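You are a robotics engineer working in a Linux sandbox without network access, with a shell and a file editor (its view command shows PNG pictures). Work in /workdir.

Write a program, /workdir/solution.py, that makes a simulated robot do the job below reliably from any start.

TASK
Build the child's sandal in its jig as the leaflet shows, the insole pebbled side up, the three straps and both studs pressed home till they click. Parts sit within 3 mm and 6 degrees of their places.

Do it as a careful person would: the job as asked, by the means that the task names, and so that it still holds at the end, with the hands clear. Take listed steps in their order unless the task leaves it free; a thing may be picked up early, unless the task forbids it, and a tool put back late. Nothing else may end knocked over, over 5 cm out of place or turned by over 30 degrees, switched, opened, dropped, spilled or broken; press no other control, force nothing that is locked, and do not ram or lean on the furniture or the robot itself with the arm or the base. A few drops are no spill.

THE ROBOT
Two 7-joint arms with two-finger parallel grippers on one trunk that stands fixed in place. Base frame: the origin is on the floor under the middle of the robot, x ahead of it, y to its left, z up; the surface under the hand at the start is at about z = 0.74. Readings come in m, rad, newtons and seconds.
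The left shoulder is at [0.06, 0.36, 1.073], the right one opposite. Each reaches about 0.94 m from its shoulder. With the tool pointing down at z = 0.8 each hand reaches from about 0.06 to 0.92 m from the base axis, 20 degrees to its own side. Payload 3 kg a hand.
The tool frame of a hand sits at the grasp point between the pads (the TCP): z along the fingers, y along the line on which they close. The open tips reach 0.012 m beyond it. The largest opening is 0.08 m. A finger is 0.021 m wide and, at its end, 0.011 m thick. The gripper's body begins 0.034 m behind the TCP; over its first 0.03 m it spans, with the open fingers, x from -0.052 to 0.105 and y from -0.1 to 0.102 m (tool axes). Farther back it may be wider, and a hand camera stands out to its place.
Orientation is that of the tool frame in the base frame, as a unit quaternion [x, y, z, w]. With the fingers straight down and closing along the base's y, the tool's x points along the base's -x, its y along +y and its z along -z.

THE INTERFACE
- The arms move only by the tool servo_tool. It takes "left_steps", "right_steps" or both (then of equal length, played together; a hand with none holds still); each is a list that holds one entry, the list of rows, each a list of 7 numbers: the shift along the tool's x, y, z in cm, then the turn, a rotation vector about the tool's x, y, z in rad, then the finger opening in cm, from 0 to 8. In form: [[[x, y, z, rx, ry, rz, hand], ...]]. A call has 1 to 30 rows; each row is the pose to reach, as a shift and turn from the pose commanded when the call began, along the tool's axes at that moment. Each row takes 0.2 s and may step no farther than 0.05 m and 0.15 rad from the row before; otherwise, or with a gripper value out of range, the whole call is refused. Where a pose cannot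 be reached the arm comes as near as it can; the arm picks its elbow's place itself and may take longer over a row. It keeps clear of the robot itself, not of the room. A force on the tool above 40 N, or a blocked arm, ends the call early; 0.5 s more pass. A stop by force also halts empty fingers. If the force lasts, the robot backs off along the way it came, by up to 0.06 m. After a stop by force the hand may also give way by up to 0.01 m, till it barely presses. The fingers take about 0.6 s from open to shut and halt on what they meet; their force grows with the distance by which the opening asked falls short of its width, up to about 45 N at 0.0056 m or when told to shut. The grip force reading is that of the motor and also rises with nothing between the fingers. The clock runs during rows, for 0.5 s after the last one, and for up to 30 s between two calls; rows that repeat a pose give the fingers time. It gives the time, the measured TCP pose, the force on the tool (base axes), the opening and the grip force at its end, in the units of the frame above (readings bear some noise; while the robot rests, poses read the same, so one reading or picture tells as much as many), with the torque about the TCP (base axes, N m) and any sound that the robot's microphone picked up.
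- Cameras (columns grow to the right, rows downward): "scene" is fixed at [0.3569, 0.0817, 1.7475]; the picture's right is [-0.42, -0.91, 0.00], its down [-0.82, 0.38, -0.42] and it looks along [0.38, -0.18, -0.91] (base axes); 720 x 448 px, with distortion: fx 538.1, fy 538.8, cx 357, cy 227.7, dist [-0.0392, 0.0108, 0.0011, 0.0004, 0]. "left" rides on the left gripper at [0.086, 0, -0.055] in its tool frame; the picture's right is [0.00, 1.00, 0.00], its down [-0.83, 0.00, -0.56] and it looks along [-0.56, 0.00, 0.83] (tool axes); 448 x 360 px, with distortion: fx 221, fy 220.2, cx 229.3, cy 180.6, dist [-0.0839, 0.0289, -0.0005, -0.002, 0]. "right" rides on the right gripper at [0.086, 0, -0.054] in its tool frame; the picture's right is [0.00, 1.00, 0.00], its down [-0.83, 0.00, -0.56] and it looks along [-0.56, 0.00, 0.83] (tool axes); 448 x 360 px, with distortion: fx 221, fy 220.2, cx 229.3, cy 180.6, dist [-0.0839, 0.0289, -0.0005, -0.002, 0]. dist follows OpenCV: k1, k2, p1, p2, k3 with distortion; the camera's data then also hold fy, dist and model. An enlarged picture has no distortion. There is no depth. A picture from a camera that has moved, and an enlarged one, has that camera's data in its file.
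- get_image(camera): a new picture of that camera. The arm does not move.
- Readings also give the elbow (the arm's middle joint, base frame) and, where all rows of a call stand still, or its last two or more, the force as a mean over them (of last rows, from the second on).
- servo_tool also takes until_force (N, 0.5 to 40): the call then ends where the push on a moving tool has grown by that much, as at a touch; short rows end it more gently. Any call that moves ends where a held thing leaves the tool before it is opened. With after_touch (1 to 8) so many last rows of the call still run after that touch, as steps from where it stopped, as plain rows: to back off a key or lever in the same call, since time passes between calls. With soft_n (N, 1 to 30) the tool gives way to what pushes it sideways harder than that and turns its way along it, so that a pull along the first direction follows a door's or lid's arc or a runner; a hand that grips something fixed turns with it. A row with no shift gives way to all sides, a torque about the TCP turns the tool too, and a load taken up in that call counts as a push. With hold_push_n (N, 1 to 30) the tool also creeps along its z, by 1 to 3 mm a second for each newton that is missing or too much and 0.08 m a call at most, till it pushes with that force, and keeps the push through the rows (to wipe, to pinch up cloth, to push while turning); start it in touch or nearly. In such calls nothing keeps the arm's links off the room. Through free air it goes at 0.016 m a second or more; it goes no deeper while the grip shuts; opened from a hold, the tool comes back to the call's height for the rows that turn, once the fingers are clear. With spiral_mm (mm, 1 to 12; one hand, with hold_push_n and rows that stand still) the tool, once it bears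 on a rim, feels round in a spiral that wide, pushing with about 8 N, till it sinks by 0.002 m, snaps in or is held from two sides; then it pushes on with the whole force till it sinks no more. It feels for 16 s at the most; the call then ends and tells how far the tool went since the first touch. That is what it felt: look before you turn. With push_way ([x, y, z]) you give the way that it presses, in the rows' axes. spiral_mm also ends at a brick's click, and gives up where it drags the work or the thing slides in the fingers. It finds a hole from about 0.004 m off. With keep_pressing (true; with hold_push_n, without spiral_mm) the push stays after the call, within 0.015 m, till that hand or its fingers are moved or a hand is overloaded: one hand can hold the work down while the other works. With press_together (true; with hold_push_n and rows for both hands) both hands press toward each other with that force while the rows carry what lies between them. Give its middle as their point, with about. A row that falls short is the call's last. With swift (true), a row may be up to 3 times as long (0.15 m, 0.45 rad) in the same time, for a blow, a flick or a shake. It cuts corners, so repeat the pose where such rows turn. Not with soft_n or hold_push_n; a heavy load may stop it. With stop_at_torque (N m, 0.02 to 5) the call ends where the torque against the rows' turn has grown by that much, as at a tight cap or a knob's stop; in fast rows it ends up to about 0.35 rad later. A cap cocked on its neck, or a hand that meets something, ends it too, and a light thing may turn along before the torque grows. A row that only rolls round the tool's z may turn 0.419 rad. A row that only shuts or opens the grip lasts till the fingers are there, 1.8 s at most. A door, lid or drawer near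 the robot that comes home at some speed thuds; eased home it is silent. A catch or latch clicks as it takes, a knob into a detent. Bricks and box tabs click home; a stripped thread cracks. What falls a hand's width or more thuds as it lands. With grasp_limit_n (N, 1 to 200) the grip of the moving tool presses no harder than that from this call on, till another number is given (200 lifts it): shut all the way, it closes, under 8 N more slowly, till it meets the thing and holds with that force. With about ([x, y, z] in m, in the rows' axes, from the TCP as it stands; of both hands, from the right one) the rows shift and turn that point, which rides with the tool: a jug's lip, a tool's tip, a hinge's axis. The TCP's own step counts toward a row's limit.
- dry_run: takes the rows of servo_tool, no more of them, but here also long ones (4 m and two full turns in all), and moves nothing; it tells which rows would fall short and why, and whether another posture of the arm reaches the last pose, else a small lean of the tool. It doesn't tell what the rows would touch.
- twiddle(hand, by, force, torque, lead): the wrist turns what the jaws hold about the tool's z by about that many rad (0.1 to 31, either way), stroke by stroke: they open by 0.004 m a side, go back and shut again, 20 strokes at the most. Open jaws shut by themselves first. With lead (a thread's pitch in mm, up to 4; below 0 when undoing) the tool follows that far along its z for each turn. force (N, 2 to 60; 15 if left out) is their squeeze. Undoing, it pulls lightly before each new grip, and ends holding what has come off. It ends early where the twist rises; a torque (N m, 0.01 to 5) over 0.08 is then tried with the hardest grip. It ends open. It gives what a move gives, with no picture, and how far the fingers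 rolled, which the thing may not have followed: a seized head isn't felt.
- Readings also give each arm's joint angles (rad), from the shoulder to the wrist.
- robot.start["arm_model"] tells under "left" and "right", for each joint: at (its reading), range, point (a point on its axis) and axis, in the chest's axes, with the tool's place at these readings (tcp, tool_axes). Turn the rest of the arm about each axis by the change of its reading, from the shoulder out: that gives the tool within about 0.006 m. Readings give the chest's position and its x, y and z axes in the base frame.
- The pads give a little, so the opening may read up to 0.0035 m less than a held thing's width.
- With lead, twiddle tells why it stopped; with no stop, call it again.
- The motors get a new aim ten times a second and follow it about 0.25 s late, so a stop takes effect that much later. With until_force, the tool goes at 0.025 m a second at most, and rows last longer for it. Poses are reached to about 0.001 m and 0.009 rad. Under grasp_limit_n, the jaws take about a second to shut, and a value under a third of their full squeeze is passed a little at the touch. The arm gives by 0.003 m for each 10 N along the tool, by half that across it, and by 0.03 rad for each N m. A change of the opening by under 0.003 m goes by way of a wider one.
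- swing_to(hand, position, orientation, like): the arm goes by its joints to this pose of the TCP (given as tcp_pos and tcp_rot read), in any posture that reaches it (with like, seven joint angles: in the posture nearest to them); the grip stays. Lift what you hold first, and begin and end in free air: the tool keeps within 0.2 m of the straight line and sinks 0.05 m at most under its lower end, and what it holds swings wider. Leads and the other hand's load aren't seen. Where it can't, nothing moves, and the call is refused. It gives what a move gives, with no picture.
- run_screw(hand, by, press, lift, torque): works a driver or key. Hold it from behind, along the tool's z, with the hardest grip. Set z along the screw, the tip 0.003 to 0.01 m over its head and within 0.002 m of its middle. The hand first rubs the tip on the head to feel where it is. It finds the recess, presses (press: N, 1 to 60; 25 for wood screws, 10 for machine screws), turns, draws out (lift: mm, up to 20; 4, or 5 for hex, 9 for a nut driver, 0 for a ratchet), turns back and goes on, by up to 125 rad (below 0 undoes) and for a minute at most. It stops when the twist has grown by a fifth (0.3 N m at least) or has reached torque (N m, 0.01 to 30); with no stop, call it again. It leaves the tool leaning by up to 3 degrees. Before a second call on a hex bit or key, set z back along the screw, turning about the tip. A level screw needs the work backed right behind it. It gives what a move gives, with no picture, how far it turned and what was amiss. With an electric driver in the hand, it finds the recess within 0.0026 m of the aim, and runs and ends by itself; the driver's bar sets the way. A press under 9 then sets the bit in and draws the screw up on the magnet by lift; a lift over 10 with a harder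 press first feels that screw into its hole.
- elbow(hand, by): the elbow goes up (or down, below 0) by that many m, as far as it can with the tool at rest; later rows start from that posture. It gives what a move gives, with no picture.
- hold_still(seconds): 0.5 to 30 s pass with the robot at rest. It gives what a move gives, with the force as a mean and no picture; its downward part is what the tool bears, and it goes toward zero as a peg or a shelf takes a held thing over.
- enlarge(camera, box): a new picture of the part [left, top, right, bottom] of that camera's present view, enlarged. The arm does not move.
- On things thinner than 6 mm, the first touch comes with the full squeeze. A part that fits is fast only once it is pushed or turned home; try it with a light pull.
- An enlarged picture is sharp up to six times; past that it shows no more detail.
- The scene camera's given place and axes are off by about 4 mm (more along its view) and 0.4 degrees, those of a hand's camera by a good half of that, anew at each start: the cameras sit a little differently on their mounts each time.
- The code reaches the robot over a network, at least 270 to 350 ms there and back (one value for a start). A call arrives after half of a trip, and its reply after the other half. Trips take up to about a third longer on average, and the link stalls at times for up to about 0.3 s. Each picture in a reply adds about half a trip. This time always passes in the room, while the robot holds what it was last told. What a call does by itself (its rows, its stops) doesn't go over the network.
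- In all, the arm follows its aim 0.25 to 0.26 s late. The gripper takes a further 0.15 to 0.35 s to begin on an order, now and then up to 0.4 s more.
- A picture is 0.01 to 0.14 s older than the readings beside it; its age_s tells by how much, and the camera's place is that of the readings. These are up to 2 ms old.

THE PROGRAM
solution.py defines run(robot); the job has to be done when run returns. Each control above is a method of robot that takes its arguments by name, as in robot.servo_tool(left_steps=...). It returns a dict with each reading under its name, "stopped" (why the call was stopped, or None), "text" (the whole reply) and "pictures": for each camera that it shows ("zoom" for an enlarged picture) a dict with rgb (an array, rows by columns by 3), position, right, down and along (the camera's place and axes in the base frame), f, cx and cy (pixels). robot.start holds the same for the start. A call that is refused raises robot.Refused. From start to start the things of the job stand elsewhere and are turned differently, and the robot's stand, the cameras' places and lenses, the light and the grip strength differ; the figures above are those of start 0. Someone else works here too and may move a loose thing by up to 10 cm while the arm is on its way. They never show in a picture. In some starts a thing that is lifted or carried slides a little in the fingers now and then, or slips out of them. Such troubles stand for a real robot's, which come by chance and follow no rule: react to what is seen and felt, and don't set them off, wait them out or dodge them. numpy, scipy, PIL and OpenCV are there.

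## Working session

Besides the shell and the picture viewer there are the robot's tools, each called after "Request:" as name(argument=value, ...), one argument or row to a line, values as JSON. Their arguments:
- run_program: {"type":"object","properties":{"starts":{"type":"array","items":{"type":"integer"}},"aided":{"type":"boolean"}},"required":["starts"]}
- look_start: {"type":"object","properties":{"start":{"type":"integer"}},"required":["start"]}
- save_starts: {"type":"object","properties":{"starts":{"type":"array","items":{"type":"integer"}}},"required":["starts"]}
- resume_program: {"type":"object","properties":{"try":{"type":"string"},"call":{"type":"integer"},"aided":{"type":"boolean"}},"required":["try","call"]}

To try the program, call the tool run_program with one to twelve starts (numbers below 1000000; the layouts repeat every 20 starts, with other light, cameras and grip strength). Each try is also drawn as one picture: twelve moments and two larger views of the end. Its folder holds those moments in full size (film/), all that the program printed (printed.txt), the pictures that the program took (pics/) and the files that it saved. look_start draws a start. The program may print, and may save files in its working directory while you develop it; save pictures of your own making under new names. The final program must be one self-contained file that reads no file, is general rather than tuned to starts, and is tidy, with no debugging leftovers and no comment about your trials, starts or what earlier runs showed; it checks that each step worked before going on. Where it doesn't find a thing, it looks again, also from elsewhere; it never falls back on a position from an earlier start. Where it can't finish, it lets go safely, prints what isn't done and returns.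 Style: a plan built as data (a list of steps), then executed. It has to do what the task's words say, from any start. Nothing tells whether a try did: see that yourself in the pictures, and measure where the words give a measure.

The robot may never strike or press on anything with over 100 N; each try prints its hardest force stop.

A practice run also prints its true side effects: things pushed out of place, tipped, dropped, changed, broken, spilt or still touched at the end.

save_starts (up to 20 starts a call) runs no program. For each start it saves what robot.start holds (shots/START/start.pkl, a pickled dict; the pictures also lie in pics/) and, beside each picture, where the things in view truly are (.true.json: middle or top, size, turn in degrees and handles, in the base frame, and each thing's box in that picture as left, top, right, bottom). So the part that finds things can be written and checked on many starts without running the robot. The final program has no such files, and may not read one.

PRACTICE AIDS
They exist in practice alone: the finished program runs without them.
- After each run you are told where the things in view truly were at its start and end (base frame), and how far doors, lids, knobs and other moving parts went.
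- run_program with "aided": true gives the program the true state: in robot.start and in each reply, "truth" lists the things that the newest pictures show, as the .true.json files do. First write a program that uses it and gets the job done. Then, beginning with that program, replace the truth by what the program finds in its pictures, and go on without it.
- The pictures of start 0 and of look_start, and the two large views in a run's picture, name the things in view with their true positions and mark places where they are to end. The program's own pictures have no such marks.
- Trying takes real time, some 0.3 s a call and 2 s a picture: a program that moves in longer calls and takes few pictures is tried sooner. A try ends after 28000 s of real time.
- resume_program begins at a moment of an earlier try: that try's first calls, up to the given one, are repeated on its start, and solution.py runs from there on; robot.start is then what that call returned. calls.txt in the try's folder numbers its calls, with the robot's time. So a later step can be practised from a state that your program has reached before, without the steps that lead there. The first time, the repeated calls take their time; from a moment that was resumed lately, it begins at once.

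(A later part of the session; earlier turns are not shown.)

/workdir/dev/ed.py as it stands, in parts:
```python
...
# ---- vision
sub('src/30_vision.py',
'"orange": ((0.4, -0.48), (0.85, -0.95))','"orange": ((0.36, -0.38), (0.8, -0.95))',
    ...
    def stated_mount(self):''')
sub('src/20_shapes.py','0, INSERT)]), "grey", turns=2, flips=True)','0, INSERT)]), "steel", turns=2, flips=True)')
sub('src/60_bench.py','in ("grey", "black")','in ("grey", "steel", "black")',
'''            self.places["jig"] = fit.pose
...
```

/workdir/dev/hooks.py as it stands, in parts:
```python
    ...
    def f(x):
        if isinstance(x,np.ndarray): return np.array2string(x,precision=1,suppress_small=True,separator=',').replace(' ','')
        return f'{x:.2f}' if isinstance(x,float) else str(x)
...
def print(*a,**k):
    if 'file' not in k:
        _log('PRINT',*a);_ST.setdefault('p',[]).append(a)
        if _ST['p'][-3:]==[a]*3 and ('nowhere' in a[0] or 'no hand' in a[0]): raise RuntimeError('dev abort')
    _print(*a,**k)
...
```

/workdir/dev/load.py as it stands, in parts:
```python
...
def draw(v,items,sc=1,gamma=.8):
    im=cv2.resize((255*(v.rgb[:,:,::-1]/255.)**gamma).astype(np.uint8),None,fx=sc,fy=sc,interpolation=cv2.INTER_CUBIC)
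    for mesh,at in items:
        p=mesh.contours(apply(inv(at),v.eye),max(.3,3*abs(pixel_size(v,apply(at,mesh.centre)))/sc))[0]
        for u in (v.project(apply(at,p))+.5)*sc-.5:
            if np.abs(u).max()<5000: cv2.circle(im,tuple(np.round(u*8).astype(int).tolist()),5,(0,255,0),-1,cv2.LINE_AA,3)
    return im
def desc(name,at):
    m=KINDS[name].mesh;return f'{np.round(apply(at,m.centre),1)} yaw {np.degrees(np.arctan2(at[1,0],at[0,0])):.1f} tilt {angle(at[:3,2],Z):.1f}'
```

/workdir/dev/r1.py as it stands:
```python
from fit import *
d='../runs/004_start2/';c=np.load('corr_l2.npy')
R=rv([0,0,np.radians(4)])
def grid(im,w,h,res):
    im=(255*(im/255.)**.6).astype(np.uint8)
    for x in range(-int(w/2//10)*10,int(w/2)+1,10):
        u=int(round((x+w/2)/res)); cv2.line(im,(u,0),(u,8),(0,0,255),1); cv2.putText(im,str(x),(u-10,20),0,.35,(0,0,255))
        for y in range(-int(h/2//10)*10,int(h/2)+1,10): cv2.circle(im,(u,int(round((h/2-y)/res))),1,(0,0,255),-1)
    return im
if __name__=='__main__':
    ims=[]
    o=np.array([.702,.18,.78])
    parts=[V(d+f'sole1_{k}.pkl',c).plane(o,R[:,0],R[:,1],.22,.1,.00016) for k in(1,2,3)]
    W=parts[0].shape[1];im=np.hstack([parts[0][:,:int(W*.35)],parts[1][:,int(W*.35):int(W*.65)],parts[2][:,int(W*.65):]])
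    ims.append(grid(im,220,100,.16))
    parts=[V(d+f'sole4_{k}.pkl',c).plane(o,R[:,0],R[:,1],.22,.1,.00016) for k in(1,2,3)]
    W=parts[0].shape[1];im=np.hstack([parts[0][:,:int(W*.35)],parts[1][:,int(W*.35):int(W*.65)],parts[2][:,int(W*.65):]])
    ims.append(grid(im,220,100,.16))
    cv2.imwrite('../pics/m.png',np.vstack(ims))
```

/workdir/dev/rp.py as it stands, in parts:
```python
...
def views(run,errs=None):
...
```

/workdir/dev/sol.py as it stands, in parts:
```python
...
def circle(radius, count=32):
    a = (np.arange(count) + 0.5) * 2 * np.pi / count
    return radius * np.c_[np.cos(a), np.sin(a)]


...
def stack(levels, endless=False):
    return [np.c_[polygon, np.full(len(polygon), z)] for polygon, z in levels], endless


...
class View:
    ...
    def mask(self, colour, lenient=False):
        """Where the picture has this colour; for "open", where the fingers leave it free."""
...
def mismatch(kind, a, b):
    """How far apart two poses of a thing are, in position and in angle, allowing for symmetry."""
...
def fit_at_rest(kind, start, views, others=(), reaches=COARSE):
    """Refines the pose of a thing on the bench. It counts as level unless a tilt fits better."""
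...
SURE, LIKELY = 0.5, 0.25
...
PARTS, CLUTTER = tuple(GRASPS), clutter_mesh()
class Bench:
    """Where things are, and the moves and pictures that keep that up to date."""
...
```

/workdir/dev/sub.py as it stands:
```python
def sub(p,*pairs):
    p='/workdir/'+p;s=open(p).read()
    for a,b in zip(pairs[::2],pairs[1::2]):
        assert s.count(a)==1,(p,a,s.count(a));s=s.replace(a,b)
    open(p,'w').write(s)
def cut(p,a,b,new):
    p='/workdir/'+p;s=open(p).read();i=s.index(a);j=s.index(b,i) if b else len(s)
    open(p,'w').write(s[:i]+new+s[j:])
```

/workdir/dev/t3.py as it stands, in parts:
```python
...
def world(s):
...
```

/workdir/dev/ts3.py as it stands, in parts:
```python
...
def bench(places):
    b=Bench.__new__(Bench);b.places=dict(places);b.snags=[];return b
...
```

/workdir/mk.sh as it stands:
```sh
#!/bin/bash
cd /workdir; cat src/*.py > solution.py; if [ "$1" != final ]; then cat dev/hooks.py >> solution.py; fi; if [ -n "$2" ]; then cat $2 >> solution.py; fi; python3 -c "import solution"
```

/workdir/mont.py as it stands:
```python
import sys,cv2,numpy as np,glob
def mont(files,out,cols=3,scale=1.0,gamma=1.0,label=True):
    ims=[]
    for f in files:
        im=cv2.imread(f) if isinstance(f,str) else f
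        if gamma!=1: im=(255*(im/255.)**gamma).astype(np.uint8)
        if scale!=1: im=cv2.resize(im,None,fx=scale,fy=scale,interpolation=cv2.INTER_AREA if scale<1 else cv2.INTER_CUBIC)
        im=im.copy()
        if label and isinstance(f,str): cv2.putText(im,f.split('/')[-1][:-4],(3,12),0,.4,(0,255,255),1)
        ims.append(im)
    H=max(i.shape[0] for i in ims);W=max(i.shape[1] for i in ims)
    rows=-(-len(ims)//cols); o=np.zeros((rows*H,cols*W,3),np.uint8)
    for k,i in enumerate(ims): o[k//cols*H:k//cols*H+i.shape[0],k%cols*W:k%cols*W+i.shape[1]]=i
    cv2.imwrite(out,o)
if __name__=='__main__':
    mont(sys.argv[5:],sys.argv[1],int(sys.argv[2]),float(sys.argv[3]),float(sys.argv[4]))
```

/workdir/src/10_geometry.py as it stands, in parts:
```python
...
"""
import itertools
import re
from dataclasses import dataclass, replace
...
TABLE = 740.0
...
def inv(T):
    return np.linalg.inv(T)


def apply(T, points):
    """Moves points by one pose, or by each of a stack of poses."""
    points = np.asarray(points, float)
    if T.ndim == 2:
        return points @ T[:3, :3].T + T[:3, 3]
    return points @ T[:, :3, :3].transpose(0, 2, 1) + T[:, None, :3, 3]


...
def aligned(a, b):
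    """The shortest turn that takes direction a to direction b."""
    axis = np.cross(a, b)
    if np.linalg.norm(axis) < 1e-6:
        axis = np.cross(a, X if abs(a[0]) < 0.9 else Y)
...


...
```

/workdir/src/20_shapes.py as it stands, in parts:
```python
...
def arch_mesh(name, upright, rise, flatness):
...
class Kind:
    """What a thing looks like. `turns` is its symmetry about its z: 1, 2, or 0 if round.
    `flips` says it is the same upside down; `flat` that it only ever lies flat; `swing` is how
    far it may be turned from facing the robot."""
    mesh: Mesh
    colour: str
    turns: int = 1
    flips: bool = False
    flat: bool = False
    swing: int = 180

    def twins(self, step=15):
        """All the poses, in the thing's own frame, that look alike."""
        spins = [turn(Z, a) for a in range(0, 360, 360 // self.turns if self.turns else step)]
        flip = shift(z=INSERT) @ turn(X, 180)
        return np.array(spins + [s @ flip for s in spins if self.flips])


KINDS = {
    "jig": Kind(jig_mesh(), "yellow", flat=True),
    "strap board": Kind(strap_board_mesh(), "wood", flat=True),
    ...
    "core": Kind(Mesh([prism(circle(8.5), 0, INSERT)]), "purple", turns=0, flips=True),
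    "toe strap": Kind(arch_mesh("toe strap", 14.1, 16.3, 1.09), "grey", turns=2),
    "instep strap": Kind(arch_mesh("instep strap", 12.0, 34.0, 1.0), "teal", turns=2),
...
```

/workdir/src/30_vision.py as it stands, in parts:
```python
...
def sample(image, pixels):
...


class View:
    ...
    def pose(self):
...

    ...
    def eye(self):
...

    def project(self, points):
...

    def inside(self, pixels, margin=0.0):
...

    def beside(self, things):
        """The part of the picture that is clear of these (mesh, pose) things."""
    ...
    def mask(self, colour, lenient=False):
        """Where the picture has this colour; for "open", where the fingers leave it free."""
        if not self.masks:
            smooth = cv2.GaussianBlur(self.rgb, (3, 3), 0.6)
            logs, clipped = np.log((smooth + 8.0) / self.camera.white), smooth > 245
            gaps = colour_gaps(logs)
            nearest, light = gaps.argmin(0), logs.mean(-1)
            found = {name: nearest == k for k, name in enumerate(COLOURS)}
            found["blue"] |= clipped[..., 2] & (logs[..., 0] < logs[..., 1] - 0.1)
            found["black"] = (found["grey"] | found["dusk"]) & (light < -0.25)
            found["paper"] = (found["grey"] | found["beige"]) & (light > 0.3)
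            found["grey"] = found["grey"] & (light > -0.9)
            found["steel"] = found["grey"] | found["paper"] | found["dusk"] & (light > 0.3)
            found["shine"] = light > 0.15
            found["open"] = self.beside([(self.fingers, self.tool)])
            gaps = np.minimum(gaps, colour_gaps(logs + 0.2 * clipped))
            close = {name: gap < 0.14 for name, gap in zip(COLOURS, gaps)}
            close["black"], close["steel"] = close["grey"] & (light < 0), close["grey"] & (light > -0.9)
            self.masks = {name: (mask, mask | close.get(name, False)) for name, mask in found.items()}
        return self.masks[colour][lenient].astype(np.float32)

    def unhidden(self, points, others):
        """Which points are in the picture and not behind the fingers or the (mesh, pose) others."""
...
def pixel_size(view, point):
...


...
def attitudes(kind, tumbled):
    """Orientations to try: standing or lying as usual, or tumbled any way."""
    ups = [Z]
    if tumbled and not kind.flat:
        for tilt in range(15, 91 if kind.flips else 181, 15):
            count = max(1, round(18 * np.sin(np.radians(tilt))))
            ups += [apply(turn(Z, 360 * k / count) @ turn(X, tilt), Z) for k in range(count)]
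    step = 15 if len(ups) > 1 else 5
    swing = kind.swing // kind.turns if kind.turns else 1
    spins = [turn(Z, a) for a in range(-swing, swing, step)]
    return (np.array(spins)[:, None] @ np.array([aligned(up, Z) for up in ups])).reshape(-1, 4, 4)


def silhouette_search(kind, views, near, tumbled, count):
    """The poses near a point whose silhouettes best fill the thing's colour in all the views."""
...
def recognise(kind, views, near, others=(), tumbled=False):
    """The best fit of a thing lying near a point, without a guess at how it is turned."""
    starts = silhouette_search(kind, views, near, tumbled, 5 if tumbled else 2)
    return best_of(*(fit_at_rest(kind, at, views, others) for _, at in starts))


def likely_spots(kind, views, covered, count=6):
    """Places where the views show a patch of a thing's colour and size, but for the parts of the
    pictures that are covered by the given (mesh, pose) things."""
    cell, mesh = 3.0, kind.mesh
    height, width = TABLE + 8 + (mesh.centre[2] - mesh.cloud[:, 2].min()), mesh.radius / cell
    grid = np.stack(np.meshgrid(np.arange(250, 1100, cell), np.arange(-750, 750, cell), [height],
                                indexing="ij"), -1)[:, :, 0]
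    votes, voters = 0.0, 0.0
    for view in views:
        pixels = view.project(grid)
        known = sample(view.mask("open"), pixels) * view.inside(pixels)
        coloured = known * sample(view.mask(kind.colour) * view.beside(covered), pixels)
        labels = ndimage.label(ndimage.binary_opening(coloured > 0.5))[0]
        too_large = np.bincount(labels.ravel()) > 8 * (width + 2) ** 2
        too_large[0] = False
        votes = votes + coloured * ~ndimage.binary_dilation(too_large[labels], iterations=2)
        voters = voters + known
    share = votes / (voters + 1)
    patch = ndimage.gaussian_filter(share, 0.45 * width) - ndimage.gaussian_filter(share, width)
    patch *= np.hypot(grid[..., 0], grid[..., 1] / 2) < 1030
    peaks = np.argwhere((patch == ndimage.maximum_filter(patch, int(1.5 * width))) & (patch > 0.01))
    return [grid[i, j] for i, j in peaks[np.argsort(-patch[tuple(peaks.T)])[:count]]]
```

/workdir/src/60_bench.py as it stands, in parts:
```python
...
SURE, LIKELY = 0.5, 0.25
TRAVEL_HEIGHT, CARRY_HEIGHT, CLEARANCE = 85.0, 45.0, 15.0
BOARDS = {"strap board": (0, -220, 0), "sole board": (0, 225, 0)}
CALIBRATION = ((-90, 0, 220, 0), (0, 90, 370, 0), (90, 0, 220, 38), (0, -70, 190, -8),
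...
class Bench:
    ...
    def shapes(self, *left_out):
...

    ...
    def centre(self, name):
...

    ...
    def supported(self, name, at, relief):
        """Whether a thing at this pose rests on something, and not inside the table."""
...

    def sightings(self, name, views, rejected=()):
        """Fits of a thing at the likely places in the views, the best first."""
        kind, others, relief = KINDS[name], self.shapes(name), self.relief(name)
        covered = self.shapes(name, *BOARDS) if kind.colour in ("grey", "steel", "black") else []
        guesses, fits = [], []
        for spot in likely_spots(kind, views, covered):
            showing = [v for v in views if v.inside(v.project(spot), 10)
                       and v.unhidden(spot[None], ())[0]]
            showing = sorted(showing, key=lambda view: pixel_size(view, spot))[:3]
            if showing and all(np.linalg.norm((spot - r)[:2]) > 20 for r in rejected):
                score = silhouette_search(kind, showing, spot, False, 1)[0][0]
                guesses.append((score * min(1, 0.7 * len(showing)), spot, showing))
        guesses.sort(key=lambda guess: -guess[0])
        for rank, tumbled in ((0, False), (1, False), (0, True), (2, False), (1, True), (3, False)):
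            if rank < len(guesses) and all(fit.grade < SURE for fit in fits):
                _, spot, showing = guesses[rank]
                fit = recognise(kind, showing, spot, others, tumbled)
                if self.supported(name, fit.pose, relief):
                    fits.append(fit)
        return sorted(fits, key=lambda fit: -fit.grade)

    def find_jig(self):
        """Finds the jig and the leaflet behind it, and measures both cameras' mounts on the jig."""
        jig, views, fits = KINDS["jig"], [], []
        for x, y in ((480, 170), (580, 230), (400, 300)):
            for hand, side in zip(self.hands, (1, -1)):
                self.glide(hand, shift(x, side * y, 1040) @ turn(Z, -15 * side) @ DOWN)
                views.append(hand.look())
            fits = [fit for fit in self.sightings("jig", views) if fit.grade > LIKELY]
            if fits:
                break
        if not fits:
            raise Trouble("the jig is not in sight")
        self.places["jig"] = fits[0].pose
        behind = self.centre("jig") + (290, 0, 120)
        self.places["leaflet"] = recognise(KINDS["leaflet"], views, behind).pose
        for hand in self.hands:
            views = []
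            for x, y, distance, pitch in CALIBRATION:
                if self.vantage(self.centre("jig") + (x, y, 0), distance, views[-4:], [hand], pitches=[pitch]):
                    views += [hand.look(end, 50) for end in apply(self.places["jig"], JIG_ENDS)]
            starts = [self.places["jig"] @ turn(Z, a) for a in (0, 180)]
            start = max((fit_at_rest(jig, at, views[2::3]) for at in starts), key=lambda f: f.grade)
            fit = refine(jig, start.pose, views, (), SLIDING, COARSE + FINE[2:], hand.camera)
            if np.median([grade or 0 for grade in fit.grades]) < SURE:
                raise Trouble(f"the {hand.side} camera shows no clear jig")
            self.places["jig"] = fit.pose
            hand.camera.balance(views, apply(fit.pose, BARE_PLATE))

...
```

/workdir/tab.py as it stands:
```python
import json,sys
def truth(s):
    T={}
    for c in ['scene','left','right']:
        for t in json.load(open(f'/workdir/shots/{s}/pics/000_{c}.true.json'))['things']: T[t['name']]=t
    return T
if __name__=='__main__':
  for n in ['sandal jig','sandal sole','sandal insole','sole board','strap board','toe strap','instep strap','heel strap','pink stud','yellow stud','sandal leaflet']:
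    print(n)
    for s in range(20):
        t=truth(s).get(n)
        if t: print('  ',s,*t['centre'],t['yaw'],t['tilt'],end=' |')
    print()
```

View /workdir/pics/m.png

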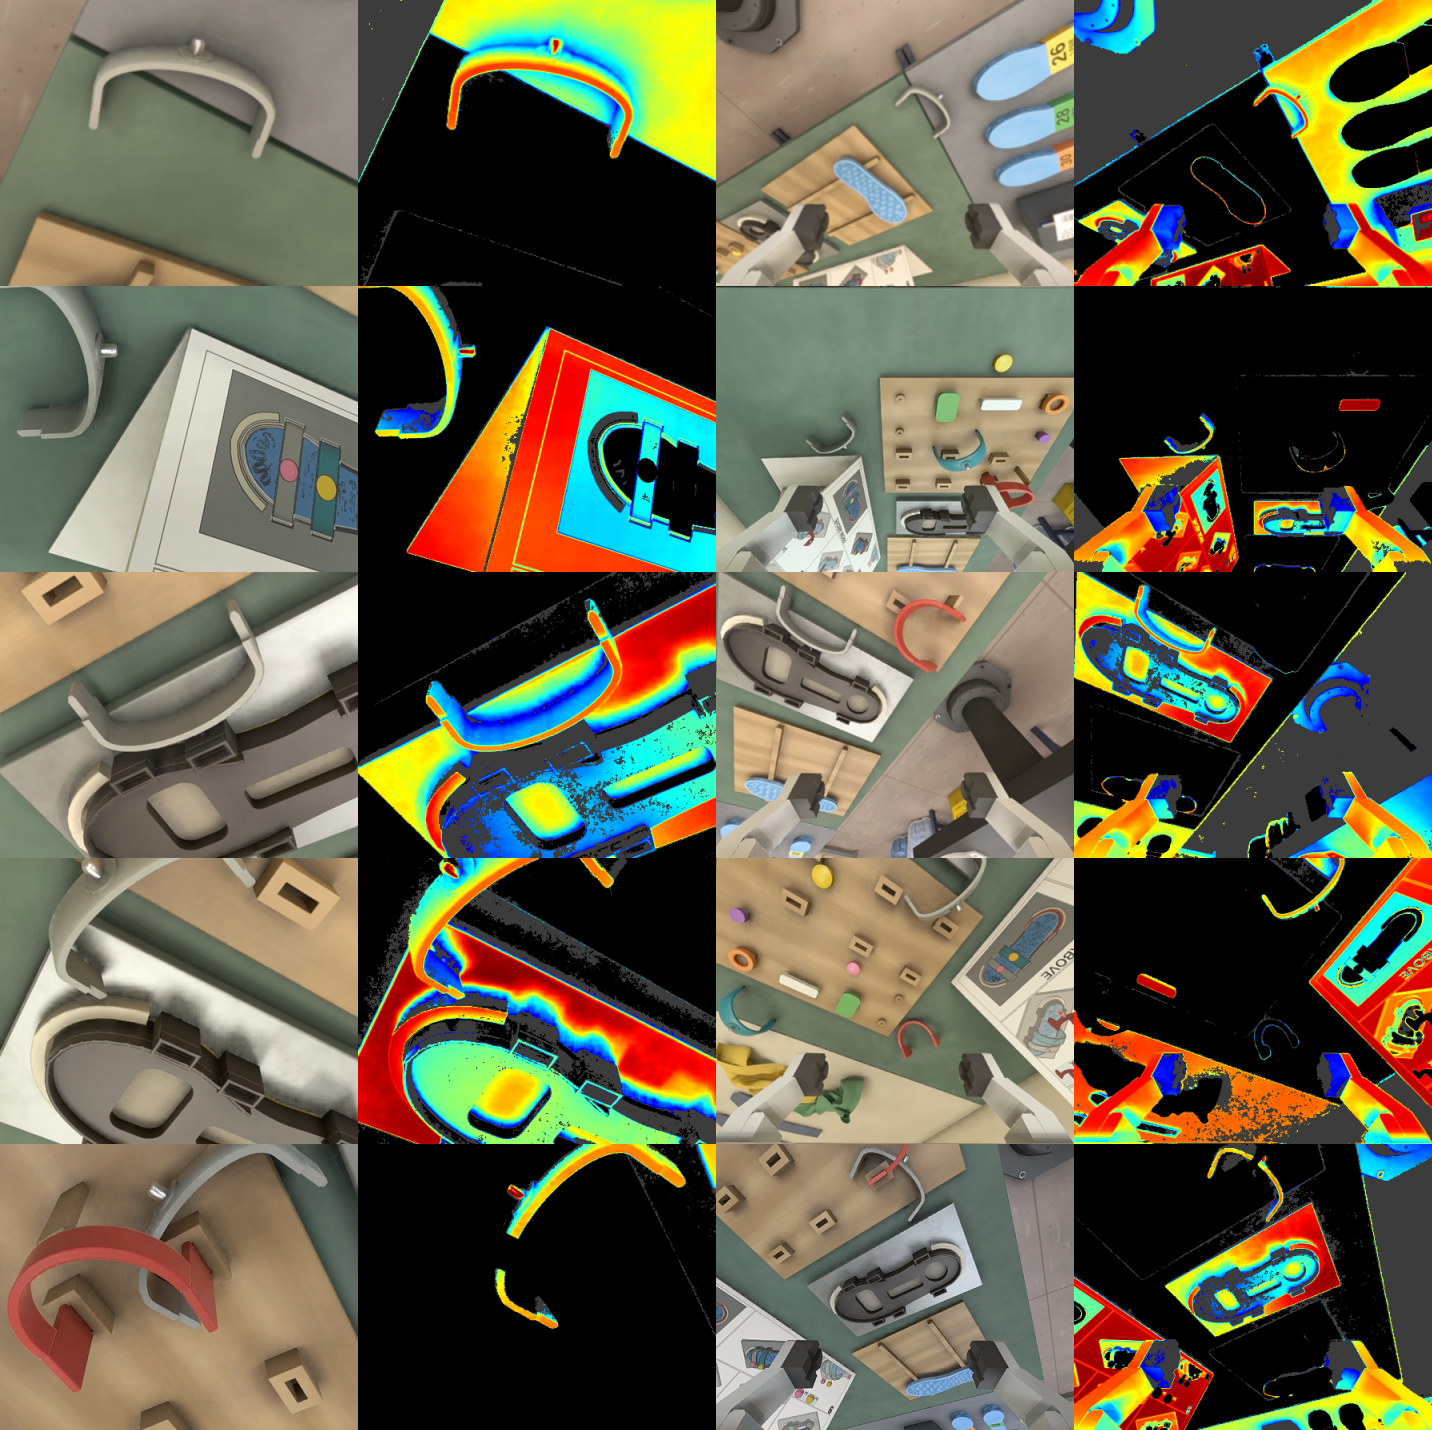

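```bash
cd /workdir/dev && export OMP_NUM_THREADS=1 OPENBLAS_NUM_THREADS=1 && cp -r ../src src_bak_025 && cat > /tmp/e.py <<'EOF'
from sub import *
sub('src/10_geometry.py','import itertools\n','import copy\nimport itertools\n')
sub('src/20_shapes.py','''    far it may be turned from facing the robot."""''','''    far it may be turned from facing the robot. `rim` is a second look by which to find it."""''',
'''    swing: int = 180
''','''    swing: int = 180
    rim: "Kind" = None
''',
'''KINDS = {
''','''def grey_strap(mesh):
    """Other things are grey too, so on its side this is known by the bright line of its rim."""
    rim = copy.copy(mesh)
    rim.cloud = mesh.cloud[mesh.cloud[:, 0] > np.where(mesh.cloud[:, 2] < 0, 7.4, 10.3)]
    return Kind(mesh, "grey", turns=2, rim=Kind(rim, "ridge"))


KINDS = {
''',
'Kind(arch_mesh("toe strap", 14.1, 16.3, 1.09), "grey", turns=2)','grey_strap(arch_mesh("toe strap", 14.1, 16.3, 1.09))')
sub('src/30_vision.py','''            found["open"] =''','''            size = 2 * int(np.clip(3 * self.f * self.pose[2, 2] / (TABLE - self.eye[2]), 2, 20)) + 1
            ridge = cv2.morphologyEx(light, cv2.MORPH_TOPHAT, np.ones((size, size), np.uint8))
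            found["ridge"] = found["grey"] & (ridge > 0.15)
            found["open"] =''',
'''    return (np.array(spins)[:, None] @ np.array([aligned(up, Z) for up in ups])).reshape(-1, 4, 4)
''','''    turned = (np.array(spins)[:, None] @ np.array([aligned(up, Z) for up in ups])).reshape(-1, 4, 4)
    return turned[turned[:, 2, 0] > 0.6] if kind.colour == "ridge" else turned
''',
'''    starts = silhouette_search(kind, views, near, tumbled, 5 if tumbled else 2)
''','''    starts = silhouette_search(kind, views, near, tumbled, 5 if tumbled else 2)
    if tumbled and kind.rim:
        starts += silhouette_search(kind.rim, views, near, True, 3)
''')
cut('src/60_bench.py','    def sightings(','    def find_jig','''    def on_bench(self, spot):
        x, y, _ = apply(inv(self.places["jig"]), spot) if "jig" in self.places else np.zeros(3)
        return -200 < x < 330 and abs(y) < 500

    def guesses(self, kind, views, covered, tumbled):
        """Places where a thing may lie, each with the views that show it, the most likely first."""
        scored = []
        for spot in likely_spots(kind, views, covered, 12):
            showing = [v for v in views if v.inside(v.project(spot), 10) and v.unhidden(spot[None], ())[0]]
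            showing = sorted(showing, key=lambda view: pixel_size(view, spot))[:3]
            if showing and len(scored) < (6 if self.on_bench(spot) else 1):
                score = silhouette_search(kind, showing, spot, tumbled, 1)[0][0]
                scored.append((score * min(1, 0.7 * len(showing)) * (1 + self.on_bench(spot)), spot, showing))
        return [guess[1:] for guess in sorted(scored, key=lambda guess: -guess[0])]

    def sightings(self, name, views, rejected=()):
        """Fits of a thing at the likely places in the views, the best first."""
        kind, others, relief, fits = KINDS[name], self.shapes(name), self.relief(name), []
        covered = self.shapes(name, *BOARDS) if kind.colour in ("grey", "steel", "black") else []
        searches = [(kind, covered, False), (kind, covered, True), (kind.rim, self.shapes(name, "jig", "sole", *BOARDS), True)]
        for look, hidden, tumbled in searches[:1 if kind.flat else 3 if kind.rim else 2]:
            guesses = [(spot, showing) for spot, showing in self.guesses(look, views, hidden, tumbled)
                       if all(np.linalg.norm((spot - r)[:2]) > 20 for r in rejected)]
            for spot, showing in guesses[:3]:
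                fit = recognise(kind, showing, spot, others, tumbled)
                if self.supported(name, fit.pose, relief):
                    fits.append(fit)
                    if fit.grade >= SURE and len(showing) > 1:
                        return [fit]
        return sorted(fits, key=lambda fit: -fit.grade)

''')
EOF
python3 /tmp/e.py 2>&1 || PYTHONPATH=. python3 /tmp/e.py; sed -i 's/places,xy,out=pickle.load(open(f,.rb.));p=np.r_\[xy,762.\];b=bench(places)/&;[v.masks.clear() for o in out for v in o[2]]/' ts3.py; python3 ts3.py
```

```text
Traceback (most recent call last):
  File "/tmp/e.py", line 1, in <module>
    from sub import *
ModuleNotFoundError: No module named 'sub'
024_start15 m326(16):False 3s | m330(16):4 2s | s334v2:#1 0.34 7s | s356v1:- 8s | s369v1:- 8s | s386v2:#0 0.53 6s
024_start4 m117(55):False 2s | m123(55):False 2s | s127v2:#0 0.66 4s | s141v1:- 8s | s151v2:#0 0.71 4s | m159(35):3 2s
024_start9 m138(4):False 3s | m142(4):False 2s | s146v2:#0 0.77 5s | s155v2:#0 0.79 4s | s160v1:- 9s | s170v2:#2 0.47 6s | s184v1:- 6s | s188v2:#0 0.68 6s
025_start15 m117(28):1 3s | m121(28):False 3s | s125v2:#0 0.75 4s | m129(49):1 3s | s137v2:#0 0.79 7s | m141(41):0 3s | m145(49):1 3s | s149v1:#0 0.79 7s | s153v2:#0 0.74 4s | s166v1:#0 0.68 7s | m171(11):0 2s | s175v1:- 6s | m179(18):0 3s | s196v1:- 7s
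025_start2 m130(36):3 2s | m134(36):3 2s | s138v2:#0 0.74 3s | s147v2:#0 0.71 5s | s160v2:- 7s | s169v1:- 7s | s183v1:- 6s | s187v2:#0 0.65 5s | m200(57):False 3s
[15, 26, np.int64(10), 17]
```

```bash
cd /workdir/dev && export OMP_NUM_THREADS=1 OPENBLAS_NUM_THREADS=1 && cat > ts4.py <<'EOF'
from load import *
K=KINDS['toe strap']
places,xy,out=pickle.load(open('/tmp/ts_024_start9.pkl','rb'));[v.masks.clear() for o in out for v in o[2]]
b=Bench.__new__(Bench);b.places=dict(places);b.snags=[]
s=[o for o in out if o[1]==146][0];f=b.sightings('toe strap',s[2])[0];print(desc('toe strap',f.pose),f.grades)
for o in out[:2]:
    g=fit_at_rest(K,f.pose,o[2],b.shapes());print(desc('toe strap',g.pose),g.grades,desc('toe strap',o[3]))
    for sc,at in silhouette_search(K.rim,o[2],apply(o[3],K.mesh.centre),True,3): print('  ',round(sc,2),desc('toe strap',at),fit_at_rest(K,at,o[2],b.shapes()).grades)
EOF
python3 ts4.py; ls ../runs | tr '\n' ' ' | tail -c 900; cat r3.py | head -20
```

```text
[ 729.3 -155.1  761.9] yaw 97.0 tilt 92.6 [0.7639133835427867, 0.7703613218984725]
[ 729.1 -155.1  762.2] yaw -51.1 tilt 89.0 [0.693292285030464, 0.7099711725664679] [ 731.4 -149.   776.5] yaw -79.1 tilt 42.5
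   0.3 [ 731.4 -153.   756.6] yaw -75.6 tilt 75.0 [0.5054243250387406, 0.45659291593830575]
   0.26 [ 727.4 -156.9  764.8] yaw 80.0 tilt 105.0 [0.30528593931096587, 0.4141878325401358]
   0.21 [ 719.5 -156.9  779.8] yaw 88.3 tilt 135.0 [0.3029867690865461, 0.21565767232745753]
[ 729.  -155.4  762.3] yaw -128.8 tilt 89.1 [0.6588625068157057, 0.6889489134670094] [ 731.4 -149.   776.5] yaw -79.1 tilt 42.5
   0.22 [ 779.4 -145.   781.3] yaw -161.6 tilt 60.0 [0.16314146492737497, 0.2479668821835441]
   0.21 [ 719.5 -149.   757.4] yaw -90.0 tilt 60.0 [0.24878859777543813, 0.3060520353050184]
   0.2 [ 739.4 -160.9  776.8] yaw 75.0 tilt 120.0 [0.2501876366258699, 0.2525640791547905]
002_start0 003_start2 004_start2 005_start2 006_start2 007_start2 008_start2 009_start2 010_start2 011_start2 012_start2 013_start2 013_start3 014_start2 014_start3 015_start11 015_start12 015_start3 015_start4 015_start6 015_start9 016_start0 017_start0 017_start11 017_start17 017_start18 017_start3 017_start4 017_start5 017_start6 018_start6 019_start6 020_start6 021_start0 021_start1 021_start10 021_start11 021_start13 021_start14 021_start3 021_start6 021_start7 021_start8 022_start8 023_start12 023_start15 023_start16 023_start19 023_start2 023_start4 023_start7 023_start9 024_start12 024_start15 024_start16 024_start2 024_start4 024_start9 025_start12 025_start15 025_start16 025_start2 025_start4 025_start9 from shapes import *
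from r1 import grid
d='../runs/004_start2/';x=pickle.load(open('x3.pkl','rb'));cl=x['left']*.001;cr=x['right']*.001
R=rz(4)
def stitch(fs,c,o,R,w,h,res):
    P=[V(d+f+'.pkl',c).plane(np.array(o),R[:,0],R[:,1],w*.001,h*.001,res*.001) for f in fs];W=P[0].shape[1]//2
    return grid(np.hstack([P[0][:,:W],P[1][:,W:]]),w,h,res)
a=stitch(['ins1_1','ins1_2'],cl,[.693,.304,.765],R,260,90,.2)
b=stitch(['jigR3_1','jigR3_2'],cr,[.665,.015,.752],np.eye(3),260,100,.2)
c=stitch(['jigR2_1','jigR2_2'],cr,[.665,.015,.762],np.eye(3),260,100,.2)
cv2.imwrite('../pics/m2.png',np.vstack([a,b,c]))
```

```bash
cd /workdir/dev && export OMP_NUM_THREADS=1 OPENBLAS_NUM_THREADS=1 && cat > sv.py <<'EOF'
from load import *
from rp import *
import re
from t3 import world
for run in sys.argv[1:]:
    d=glob.glob(f'/workdir/runs/{run}')[0];V,c=views(run);[v.masks.clear() for v in V.values()]
    n0=int([l for l in open(d+'/dev.txt') if '] jig (' in l][0][1:].split()[0])
    vs=[V[k] for k in V if k>n0][:8];pl=pickle.load(open(d+'/meas.pkl','rb'))[2]
    b=Bench.__new__(Bench);b.places={k:v for k,v in pl.items() if k not in PARTS};b.snags=[];W=world(int(run.split('start')[1])%20);r=[];t=time.time()
    for n in PARTS:
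        f=b.sightings(n,vs)
        e=mismatch(KINDS[n],f[0].pose,W[n]) if f and n in W else (99,99)
        if f and f[0].grade>LIKELY: b.places[n]=f[0].pose
        if not f or e[0]>5 or f[0].grade<SURE: r.append(f'{n} {e[0]:.0f}mm {e[1]:.0f}d g{f[0].grade if f else 0:.2f}')
    print(run,f'{time.time()-t:.0f}s',r,flush=True)
EOF
(python3 sv.py 021_start0 021_start1 021_start10 021_start11 021_start13 021_start14 021_start3 021_start6 021_start7 > /tmp/a.txt 2>&1 &) ; python3 sv.py 021_start8 025_start12 025_start15 025_start16 025_start2 025_start4 025_start9 023_start19 017_start17 ; sleep 20; cat /tmp/a.txt
```

```text
021_start8 21s ['toe strap 151mm 36d g0.42']
025_start12 9s []
025_start15 10s []
025_start16 11s []
025_start2 7s []
025_start4 8s []
025_start9 17s ['ring 11mm 6d g0.40']
023_start19 9s []
021_start0 10s []
021_start1 28s ['sole 103mm 22d g0.70', 'insole 72mm 10d g0.83', 'cushion 99mm 99d g0.00', 'shank 72mm 36d g0.80', 'ring 964mm 33d g0.59', 'core 524mm 0d g0.00', 'toe strap 440mm 127d g0.39', 'instep strap 256mm 77d g0.73', 'heel strap 366mm 144d g0.81', 'pink stud 93mm 0d g0.87', 'yellow stud 331mm 0d g0.68']
021_start10 11s []
021_start11 27s ['toe strap 550mm 133d g0.43']
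021_start13 21s []Traceback (most recent call last):
  File "/workdir/dev/sv.py", line 6, in <module>
    d=glob.glob(f'/workdir/runs/{run}')[0];V,c=views(run);[v.masks.clear() for v in V.values()]
                                               ~~~~~^^^^^
  File "/workdir/dev/rp.py", line 26, in views
    R=records(run);st=unpack(R[0][2]);cams={h:L.Camera(st['pictures'][h],L.toolof(st,h),80) for h in L.HANDS};V={}
  File "/workdir/dev/rp.py", line 4, in records
    f=open(glob.glob(f'/workdir/runs/{run}*')[0]+'/rec.pkl','rb');R=[]
FileNotFoundError: [Errno 2] No such file or directory: '/workdir/runs/017_start17/rec.pkl'
```

```bash
cd /workdir/dev && export OMP_NUM_THREADS=1 OPENBLAS_NUM_THREADS=1 && sed -i "s#/workdir/runs/{run}\*#/workdir/runs/{run}#g" rp.py && sleep 30; cat /tmp/a.txt | tail -4; for r in 021_start8 021_start11; do grep -E "toe strap" ../runs/$r/dev.txt | head -6 | cut -c1-220; done; python3 sv.py 021_start1; python3 -c "
from load import *
for s in (8,11): print(truth(s)['toe strap'],truth(s)['sandal jig']['centre'])"
```

```text
021_start14 23s []
021_start3 11s []
021_start6 11s []
021_start7 9s []
[52 102s] sight toe strap [('(707.8,-742.2,758.8) y-36.2 t64.9', 0.22)] 8.02
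[56 140s] sight toe strap [] 9.08
[60 157s] sight toe strap [('(535.0,-434.8,762.2) y-13.2 t0.0', 0.67)] 1.86
[64 165s] measure toe strap True (534.8,-434.3,762.4) y-13.1 t0.1 [0.79, 0.78] 1.28
[277 560s] measure toe strap True (534.7,-434.5,762.5) y-13.1 t0.1 [0.78, 0.78] 1.58
[277 560s] plan toe strap right final w21.0 tilt 0/0 1.05
[53 106s] sight toe strap [('(634.4,-660.0,766.0) y-17.4 t0.0', 0.25), ('(984.1,218.9,772.6) y67.8 t0.0', 0.2)] 9.55
[57 142s] sight toe strap [('(951.7,-34.2,756.7) y-0.3 t57.4', 0.44), ('(932.6,-21.4,763.5) y16.8 t0.0', 0.24)] 10.31
[64 168s] measure toe strap False (951.7,-34.2,756.7) y-0.3 t57.4 [0.13, 0.12] 8.15
[68 181s] sight toe strap [('(759.0,-375.0,768.1) y90.1 t35.9', 0.48)] 7.30
[72 195s] measure toe strap False (759.0,-375.0,768.1) y90.1 t35.9 [0.0, 0.0] 7.30
[76 210s] sight toe strap [('(872.3,-389.1,765.5) y90.0 t10.3', 0.45), ('(937.3,-66.1,767.9) y178.6 t144.1', 0.39), ('(978.8,-79.3,764.8) y-66.1 t0.0', 0.3)] 9.35
021_start1 11s []
{'name': 'toe strap', 'centre': [0.535, -0.434, 0.766], 'size': [0.084, 0.021, 0.053], 'yaw': 77.0, 'tilt': 0, 'foot_top_z': [0.74, 0.792], 'box': [95, 23, 160, 56]} [0.565, -0.035, 0.751]
{'name': 'toe strap', 'centre': [0.86, -0.339, 0.766], 'size': [0.084, 0.021, 0.053], 'yaw': -31.0, 'tilt': 0, 'foot_top_z': [0.74, 0.792], 'box': [170, 212, 201, 254]} [0.715, 0.065, 0.751]
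```

```bash
cd /workdir/dev && export OMP_NUM_THREADS=1 OPENBLAS_NUM_THREADS=1 && cat > sv2.py <<'EOF'
from load import *
from rp import *
from t3 import world
ims=[]
for run in ('021_start8','021_start11'):
    d=f'/workdir/runs/{run}';V,c=views(run);[v.masks.clear() for v in V.values()]
    n0=int([l for l in open(d+'/dev.txt') if '] jig (' in l][0][1:].split()[0])
    vs=[V[k] for k in V if k>n0][:8];pl=pickle.load(open(d+'/meas.pkl','rb'))[2]
    b=Bench.__new__(Bench);b.places={k:v for k,v in pl.items() if k!='toe strap'};b.snags=[];W=world(int(run.split('start')[1])%20)
    K=KINDS['toe strap'];p=apply(W['toe strap'],K.mesh.centre);print(p)
    print(np.round(likely_spots(K,vs,b.shapes(*BOARDS),12)))
    sh=[v for v in vs if v.inside(v.project(p),5)]
    print(recognise(K,sh[:3],p).grades)
    for v in (sh*2)[:4]:
        im=draw(v,[]);cv2.circle(im,tuple(v.project(p).astype(int).tolist()),int(60/pixel_size(v,p)),(0,255,255),1);ims.append(im)
    for v in (sh*2)[:4]: ims.append(np.dstack([(255*v.mask('grey')).astype(np.uint8)]*3))
mont(ims,'../pics/m.png',4,.8)
EOF
rm -f ../pics/m.png; python3 sv2.py && echo ok
```

```text
[ 535.   -434.    762.75]
[[ 427. -516.  771.]
 [ 724. -705.  771.]
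 [ 583. -750.  771.]
 [ 433.  411.  771.]
 [ 463. -684.  771.]
 [ 448. -750.  771.]
 [ 769. -510.  771.]
 [ 598.  582.  771.]
 [ 961. -720.  771.]
 [ 688.  417.  771.]
 [ 400.  537.  771.]
 [ 337.  675.  771.]]
[0.8072346655943674, 0.6341287650396, 0.7001407331381033]
[ 860.   -339.    762.75]
[[ 937.  201.  771.]
 [ 946.  -81.  771.]
 [ 967.  297.  771.]
 [ 967.  672.  771.]
 [ 658.  516.  771.]
 [ 619. -681.  771.]
 [ 697. -417.  771.]
 [ 808.  528.  771.]
 [ 625. -585.  771.]
 [ 439. -249.  771.]
 [ 514.  375.  771.]
 [ 856. -333.  771.]]
[0.755021512162431, 0.708180549844091, 0.7898860692571075]
ok
```

View /workdir/pics/m.png

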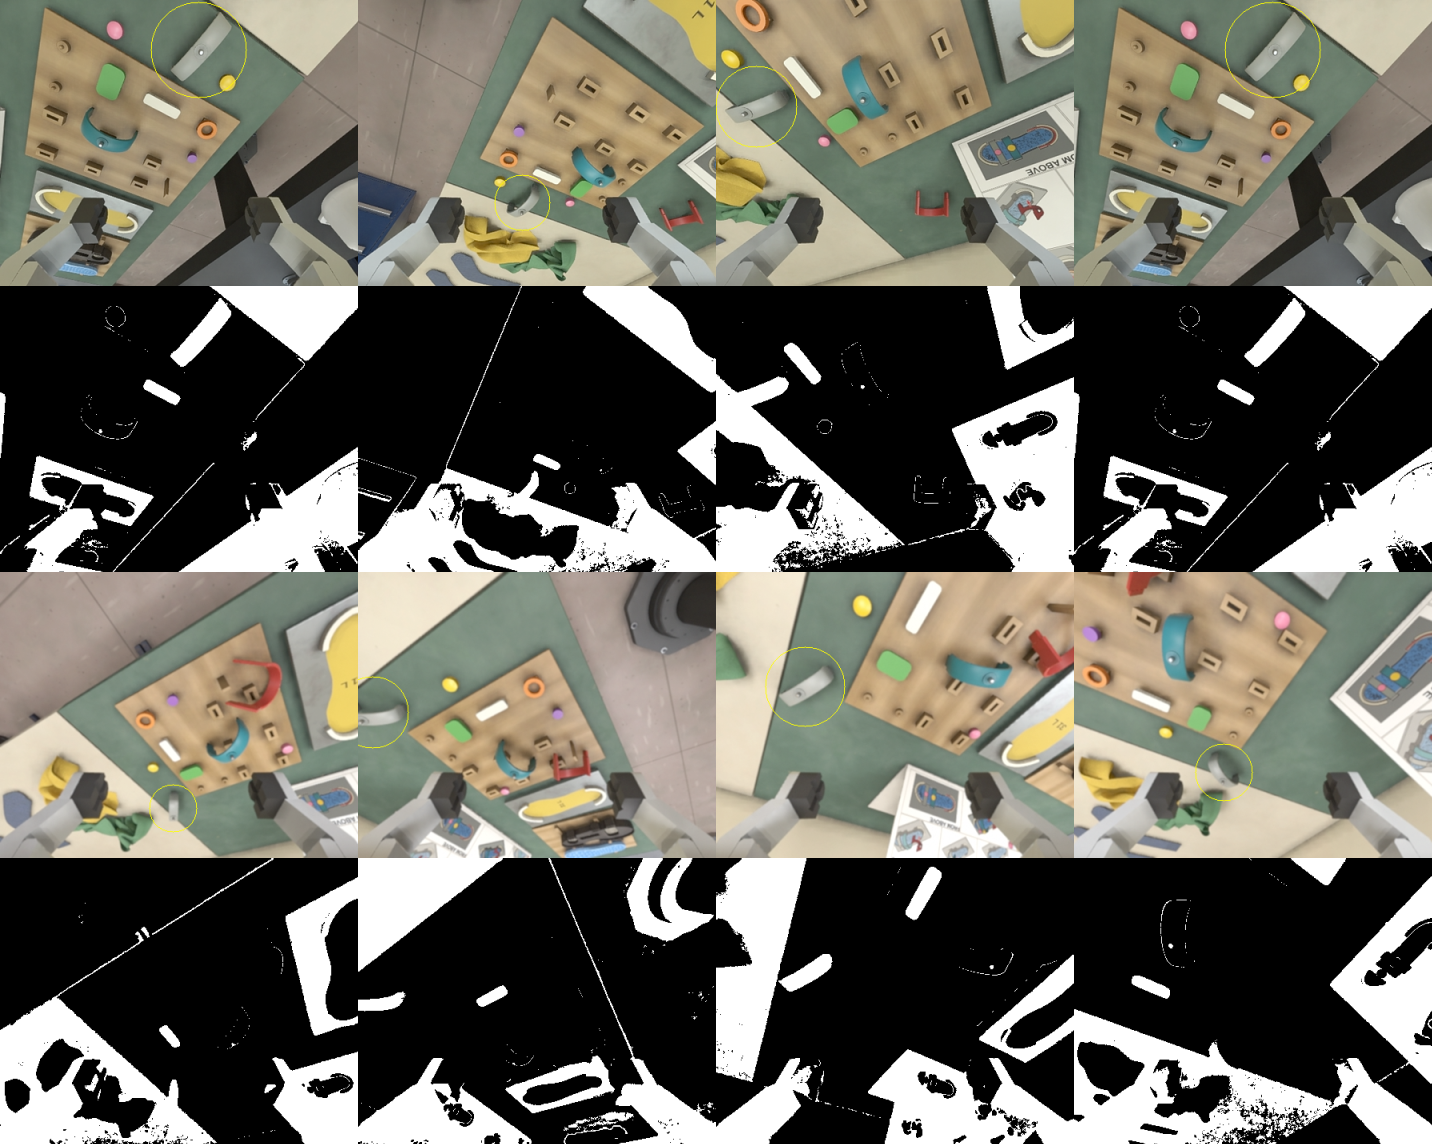

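```bash
cd /workdir/dev && export OMP_NUM_THREADS=1 OPENBLAS_NUM_THREADS=1 && cat > /tmp/e.py <<'EOF'
from sub import *
cut('src/30_vision.py','def likely_spots',None,'''def likely_spots(kind, views, covered, inset):
    """Places where the views show a patch of a thing's colour and size, but for the parts of the
    pictures that are covered by the given (mesh, pose) things. `inset` tells how far points lie
    within the edges of the bench; patches are cut in two there."""
    cell, mesh = 3.0, kind.mesh
    height, width = TABLE + 8 + (mesh.centre[2] - mesh.cloud[:, 2].min()), mesh.radius / cell
    grid = np.stack(np.meshgrid(np.arange(250, 1100, cell), np.arange(-750, 750, cell), [height],
                                indexing="ij"), -1)[:, :, 0]
    votes, voters = 0.0, 0.0
    for view in views:
        pixels = view.project(grid)
        known = sample(view.mask("open"), pixels) * view.inside(pixels)
        coloured = known * sample(view.mask(kind.colour) * view.beside(covered), pixels)
        beneath = view.eye + (grid - view.eye) * (TABLE - view.eye[2]) / (height - view.eye[2])
        labels = ndimage.label(ndimage.binary_opening((coloured > 0.5) & (np.abs(inset(beneath)) > 7)))[0]
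        too_large = np.bincount(labels.ravel()) > 8 * (width + 2) ** 2
        too_large[0] = False
        votes = votes + coloured * ~ndimage.binary_dilation(too_large[labels], iterations=4)
        voters = voters + known
    share = votes / (voters + 1)
    patch = ndimage.gaussian_filter(share, 0.45 * width) - ndimage.gaussian_filter(share, width)
    patch *= np.hypot(grid[..., 0], grid[..., 1] / 2) < 1030
    peaks = np.argwhere((patch == ndimage.maximum_filter(patch, int(1.5 * width))) & (patch > 0.01))
    spots = grid[tuple(peaks.T)]
    return spots[np.argsort(-patch[tuple(peaks.T)] * np.where(inset(spots) > -30, 1, 0.2))[:6]]
''')
cut('src/60_bench.py','    def on_bench(','    def find_jig','''    def inset(self, points):
        """How far points lie within the front and side edges of the bench."""
        if "jig" not in self.places:
            return np.full(points.shape[:-1], np.inf)
        local = apply(inv(self.places["jig"]), points)
        return np.minimum(local[..., 0] + BENCH_FRONT, BENCH_SIDE - np.abs(local[..., 1]))

    def guesses(self, kind, views, covered, tumbled, rejected):
        """Places where a thing may lie, each with the views that show it, the most likely first."""
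        scored = []
        for spot in likely_spots(kind, views, covered, self.inset):
            showing = [v for v in views if v.inside(v.project(spot), 10) and v.unhidden(spot[None], ())[0]]
            showing = sorted(showing, key=lambda view: pixel_size(view, spot))[:3]
            if showing and all(np.linalg.norm((spot - place)[:2]) > 20 for place in rejected):
                score = silhouette_search(kind, showing, spot, tumbled, 1)[0][0]
                score *= min(1, 0.7 * len(showing)) * (1 if self.inset(spot) > -30 else 0.5)
                scored.append((score, spot, showing))
        return [guess[1:] for guess in sorted(scored, key=lambda guess: -guess[0])]

    def sightings(self, name, views, rejected=()):
        """Fits of a thing at the likely places in the views, the best first."""
        kind, others, relief, fits = KINDS[name], self.shapes(name), self.relief(name), []
        covered = self.shapes(name, *BOARDS) if kind.colour in ("grey", "steel", "black") else []
        searches = [(kind, covered, False), (kind, covered, True)]
        if kind.rim:
            searches.append((kind.rim, self.shapes(name, "jig", "sole", *BOARDS), True))
        for look, hidden, tumbled in searches:
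            for spot, showing in self.guesses(look, views, hidden, tumbled, rejected)[:3]:
                fit = recognise(kind, showing, spot, others, tumbled)
                if self.supported(name, fit.pose, relief):
                    if fit.grade >= SURE and len(showing) > 1:
                        return [fit]
                    fits.append(fit)
        return sorted(fits, key=lambda fit: -fit.grade)

''')
sub('src/60_bench.py','BOARDS = {','BENCH_FRONT, BENCH_SIDE = 190.0, 447.0\nBOARDS = {')
EOF
PYTHONPATH=. python3 /tmp/e.py; python3 -c "import load"; (python3 ts3.py > /tmp/a.txt 2>&1 &); python3 sv.py 021_start8 021_start11 021_start13 021_start14 025_start9 025_start4 025_start15 025_start16 021_start0 021_start6 021_start7; sleep 60; cat /tmp/a.txt
```

```text
021_start8 14s []
021_start11 19s []
021_start13 21s []
021_start14 24s []
025_start9 15s ['ring 11mm 6d g0.40']
025_start4 7s []
025_start15 12s []
025_start16 12s []
021_start0 10s []
021_start6 11s []
021_start7 9s []
024_start15 m326(16):False 2s | m330(16):4 3s | s334v2:#1 0.47 9s | s356v1:- 9s | s369v1:- 8s | s386v2:#1 0.43 9s
024_start4 m117(55):False 3s | m123(55):False 2s | s127v2:#0 0.66 4s | s141v1:- 9s | s151v2:#0 0.71 4s | m159(35):3 3s
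024_start9 m138(4):False 4s | m142(4):False 3s | s146v2:#0 0.77 8s | s155v2:#0 0.79 5s | s160v1:- 10s | s170v2:#2 0.47 6s | s184v1:- 7s | s188v2:#0 0.68 6s
025_start15 m117(28):1 3s | m121(28):False 3s | s125v2:#0 0.75 5s | m129(49):1 3s | s137v2:#0 0.79 5s | m141(41):0 3s | m145(49):1 3s | s149v1:#0 0.79 8s | s153v2:- 7s | s166v1:#0 0.68 7s | m171(11):0 2s | s175v1:- 6s | m179(18):0 3s | s196v1:- 7s
025_start2 m130(36):3 2s | m134(36):3 2s | s138v2:#0 0.74 3s | s147v2:#0 0.71 5s | s160v2:- 8s | s169v1:- 7s | s183v1:- 6s | s187v2:#0 0.65 5s | m200(57):False 3s
[14, 26, np.int64(10), 17]
```

```bash
cd /workdir/dev && export OMP_NUM_THREADS=1 OPENBLAS_NUM_THREADS=1 && rm -f /tmp/ts_024_start16.pkl; (python3 t3.py 0 1 2 3 4 5 6 7 8 9 > /tmp/a.txt 2>&1 &); python3 t3.py 10 11 12 13 14 15 16 17 18 19 | cut -c1-420; sleep 15; cut -c1-420 /tmp/a.txt; cd ..; ./mk.sh
```

```text
{'sole': 26, 'insole': 65, 'cushion': 342, 'shank': 136, 'ring': 59, 'core': 59, 'toe strap': 369, 'instep strap': 365, 'heel strap': 304, 'pink stud': 289, 'yellow stud': 289}
10 cushi rw30 10/10 z-0 | toe s rw21 16/16 z10 | inste rw24 10/10 z33 | heel  lw66 12/20 z14 | pink  rw19 10/10 z1 | yello lw22 15/15 z1
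11 cushi rw30 20/20 z-1 | toe s rw21 20/20 z17 | inste rw24 10/10 z33 | heel  lw66 42/10 z14 | pink  rw19 15/15 z1
12 heel  rw66 35/10 z14 | yello rw22 10/10 z1
13 toe s rw21 20/20 z17 | heel  rw66 25/20 z14
14 heel  lw66 23/20 z14
15 toe s rw21 10/10 z17 | heel  rw66 25/20 z14 | yello rw22 5/5 z2
16 cushi rw30 20/20 z-1 | inste rw24 10/10 z33 | heel  lw66 25/20 z14 | pink  rw19 25/25 z1 | yello rw22 15/15 z1
17 sole lw58 10/10 z7 | cushi rw30 10/10 z-0 | toe s rw21 50/50 z18 | pink  rw19 10/10 z1 | yello rw22 15/15 z1
18 sole lw58 10/10 z2 | cushi rw30 20/20 z-1 | insol lw50 10/10 z-0 | toe s rw21 21/21 z14 | inste rw24 10/10 z33 | heel  rw4 20/10 z14 | pink  rw19 15/15 z1 | yello rw22 15/15 z1
19 heel  rw66 1/10 z14 | pink  lw19 15/15 z1 | yello rw22 5/5 z3
{'sole': 26, 'insole': 65, 'cushion': 342, 'shank': 136, 'ring': 59, 'core': 59, 'toe strap': 369, 'instep strap': 365, 'heel strap': 304, 'pink stud': 289, 'yellow stud': 289}
0 cushi instep strap:rw25 15/15 z31 STAGE t0 g4.0 s5 9s,rw30 30/30 z-2 | shank rw16 10/10 z-0 | toe s lw21 21/21 z14 | inste rw24 20/20 z33 | heel  rw66 35/10 z14 | pink  rw19 35/35 z1 8s | yello rw22 10/10 z1
1 sole lw58 10/10 z2 | heel  rw66 35/10 z14 | yello rw22 15/15 z1
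2 sole lw58 0/0 z3 | cushi rw30 0/0 z-2 | shank rw56 0/0 z-2 | ring rw31 0/0 z-2 | core rw17 0/0 z1 | insol lw50 0/0 z-2 | toe s lw21 0/0 z18 | inste rw24 0/0 z34 | heel  lw66 0/0 z15 | pink  rw19 0/0 z1 | yello rw22 0/0 z1
3 shank rw16 10/10 z-0 | inste rw24 30/30 z33 | heel  rw66 25/20 z14
4 toe s rw21 30/30 z17 | heel  lw66 1/0 z15
5 toe s rw21 50/50 z21 | inste rw24 10/10 z33 | heel  lw66 18/20 z14 | yello lw22 10/10 z1
6 heel  rw66 35/10 z14 | yello lw22 15/15 z1
7 cushi rw30 11/11 z-1 | shank rw16 10/10 z-0 | heel  rw66 25/20 z14 | yello rw22 15/15 z1
8 heel  rw4 5/5 z15 STAGE t45 g4.0 s0.0,rw66 25/20 z14
```

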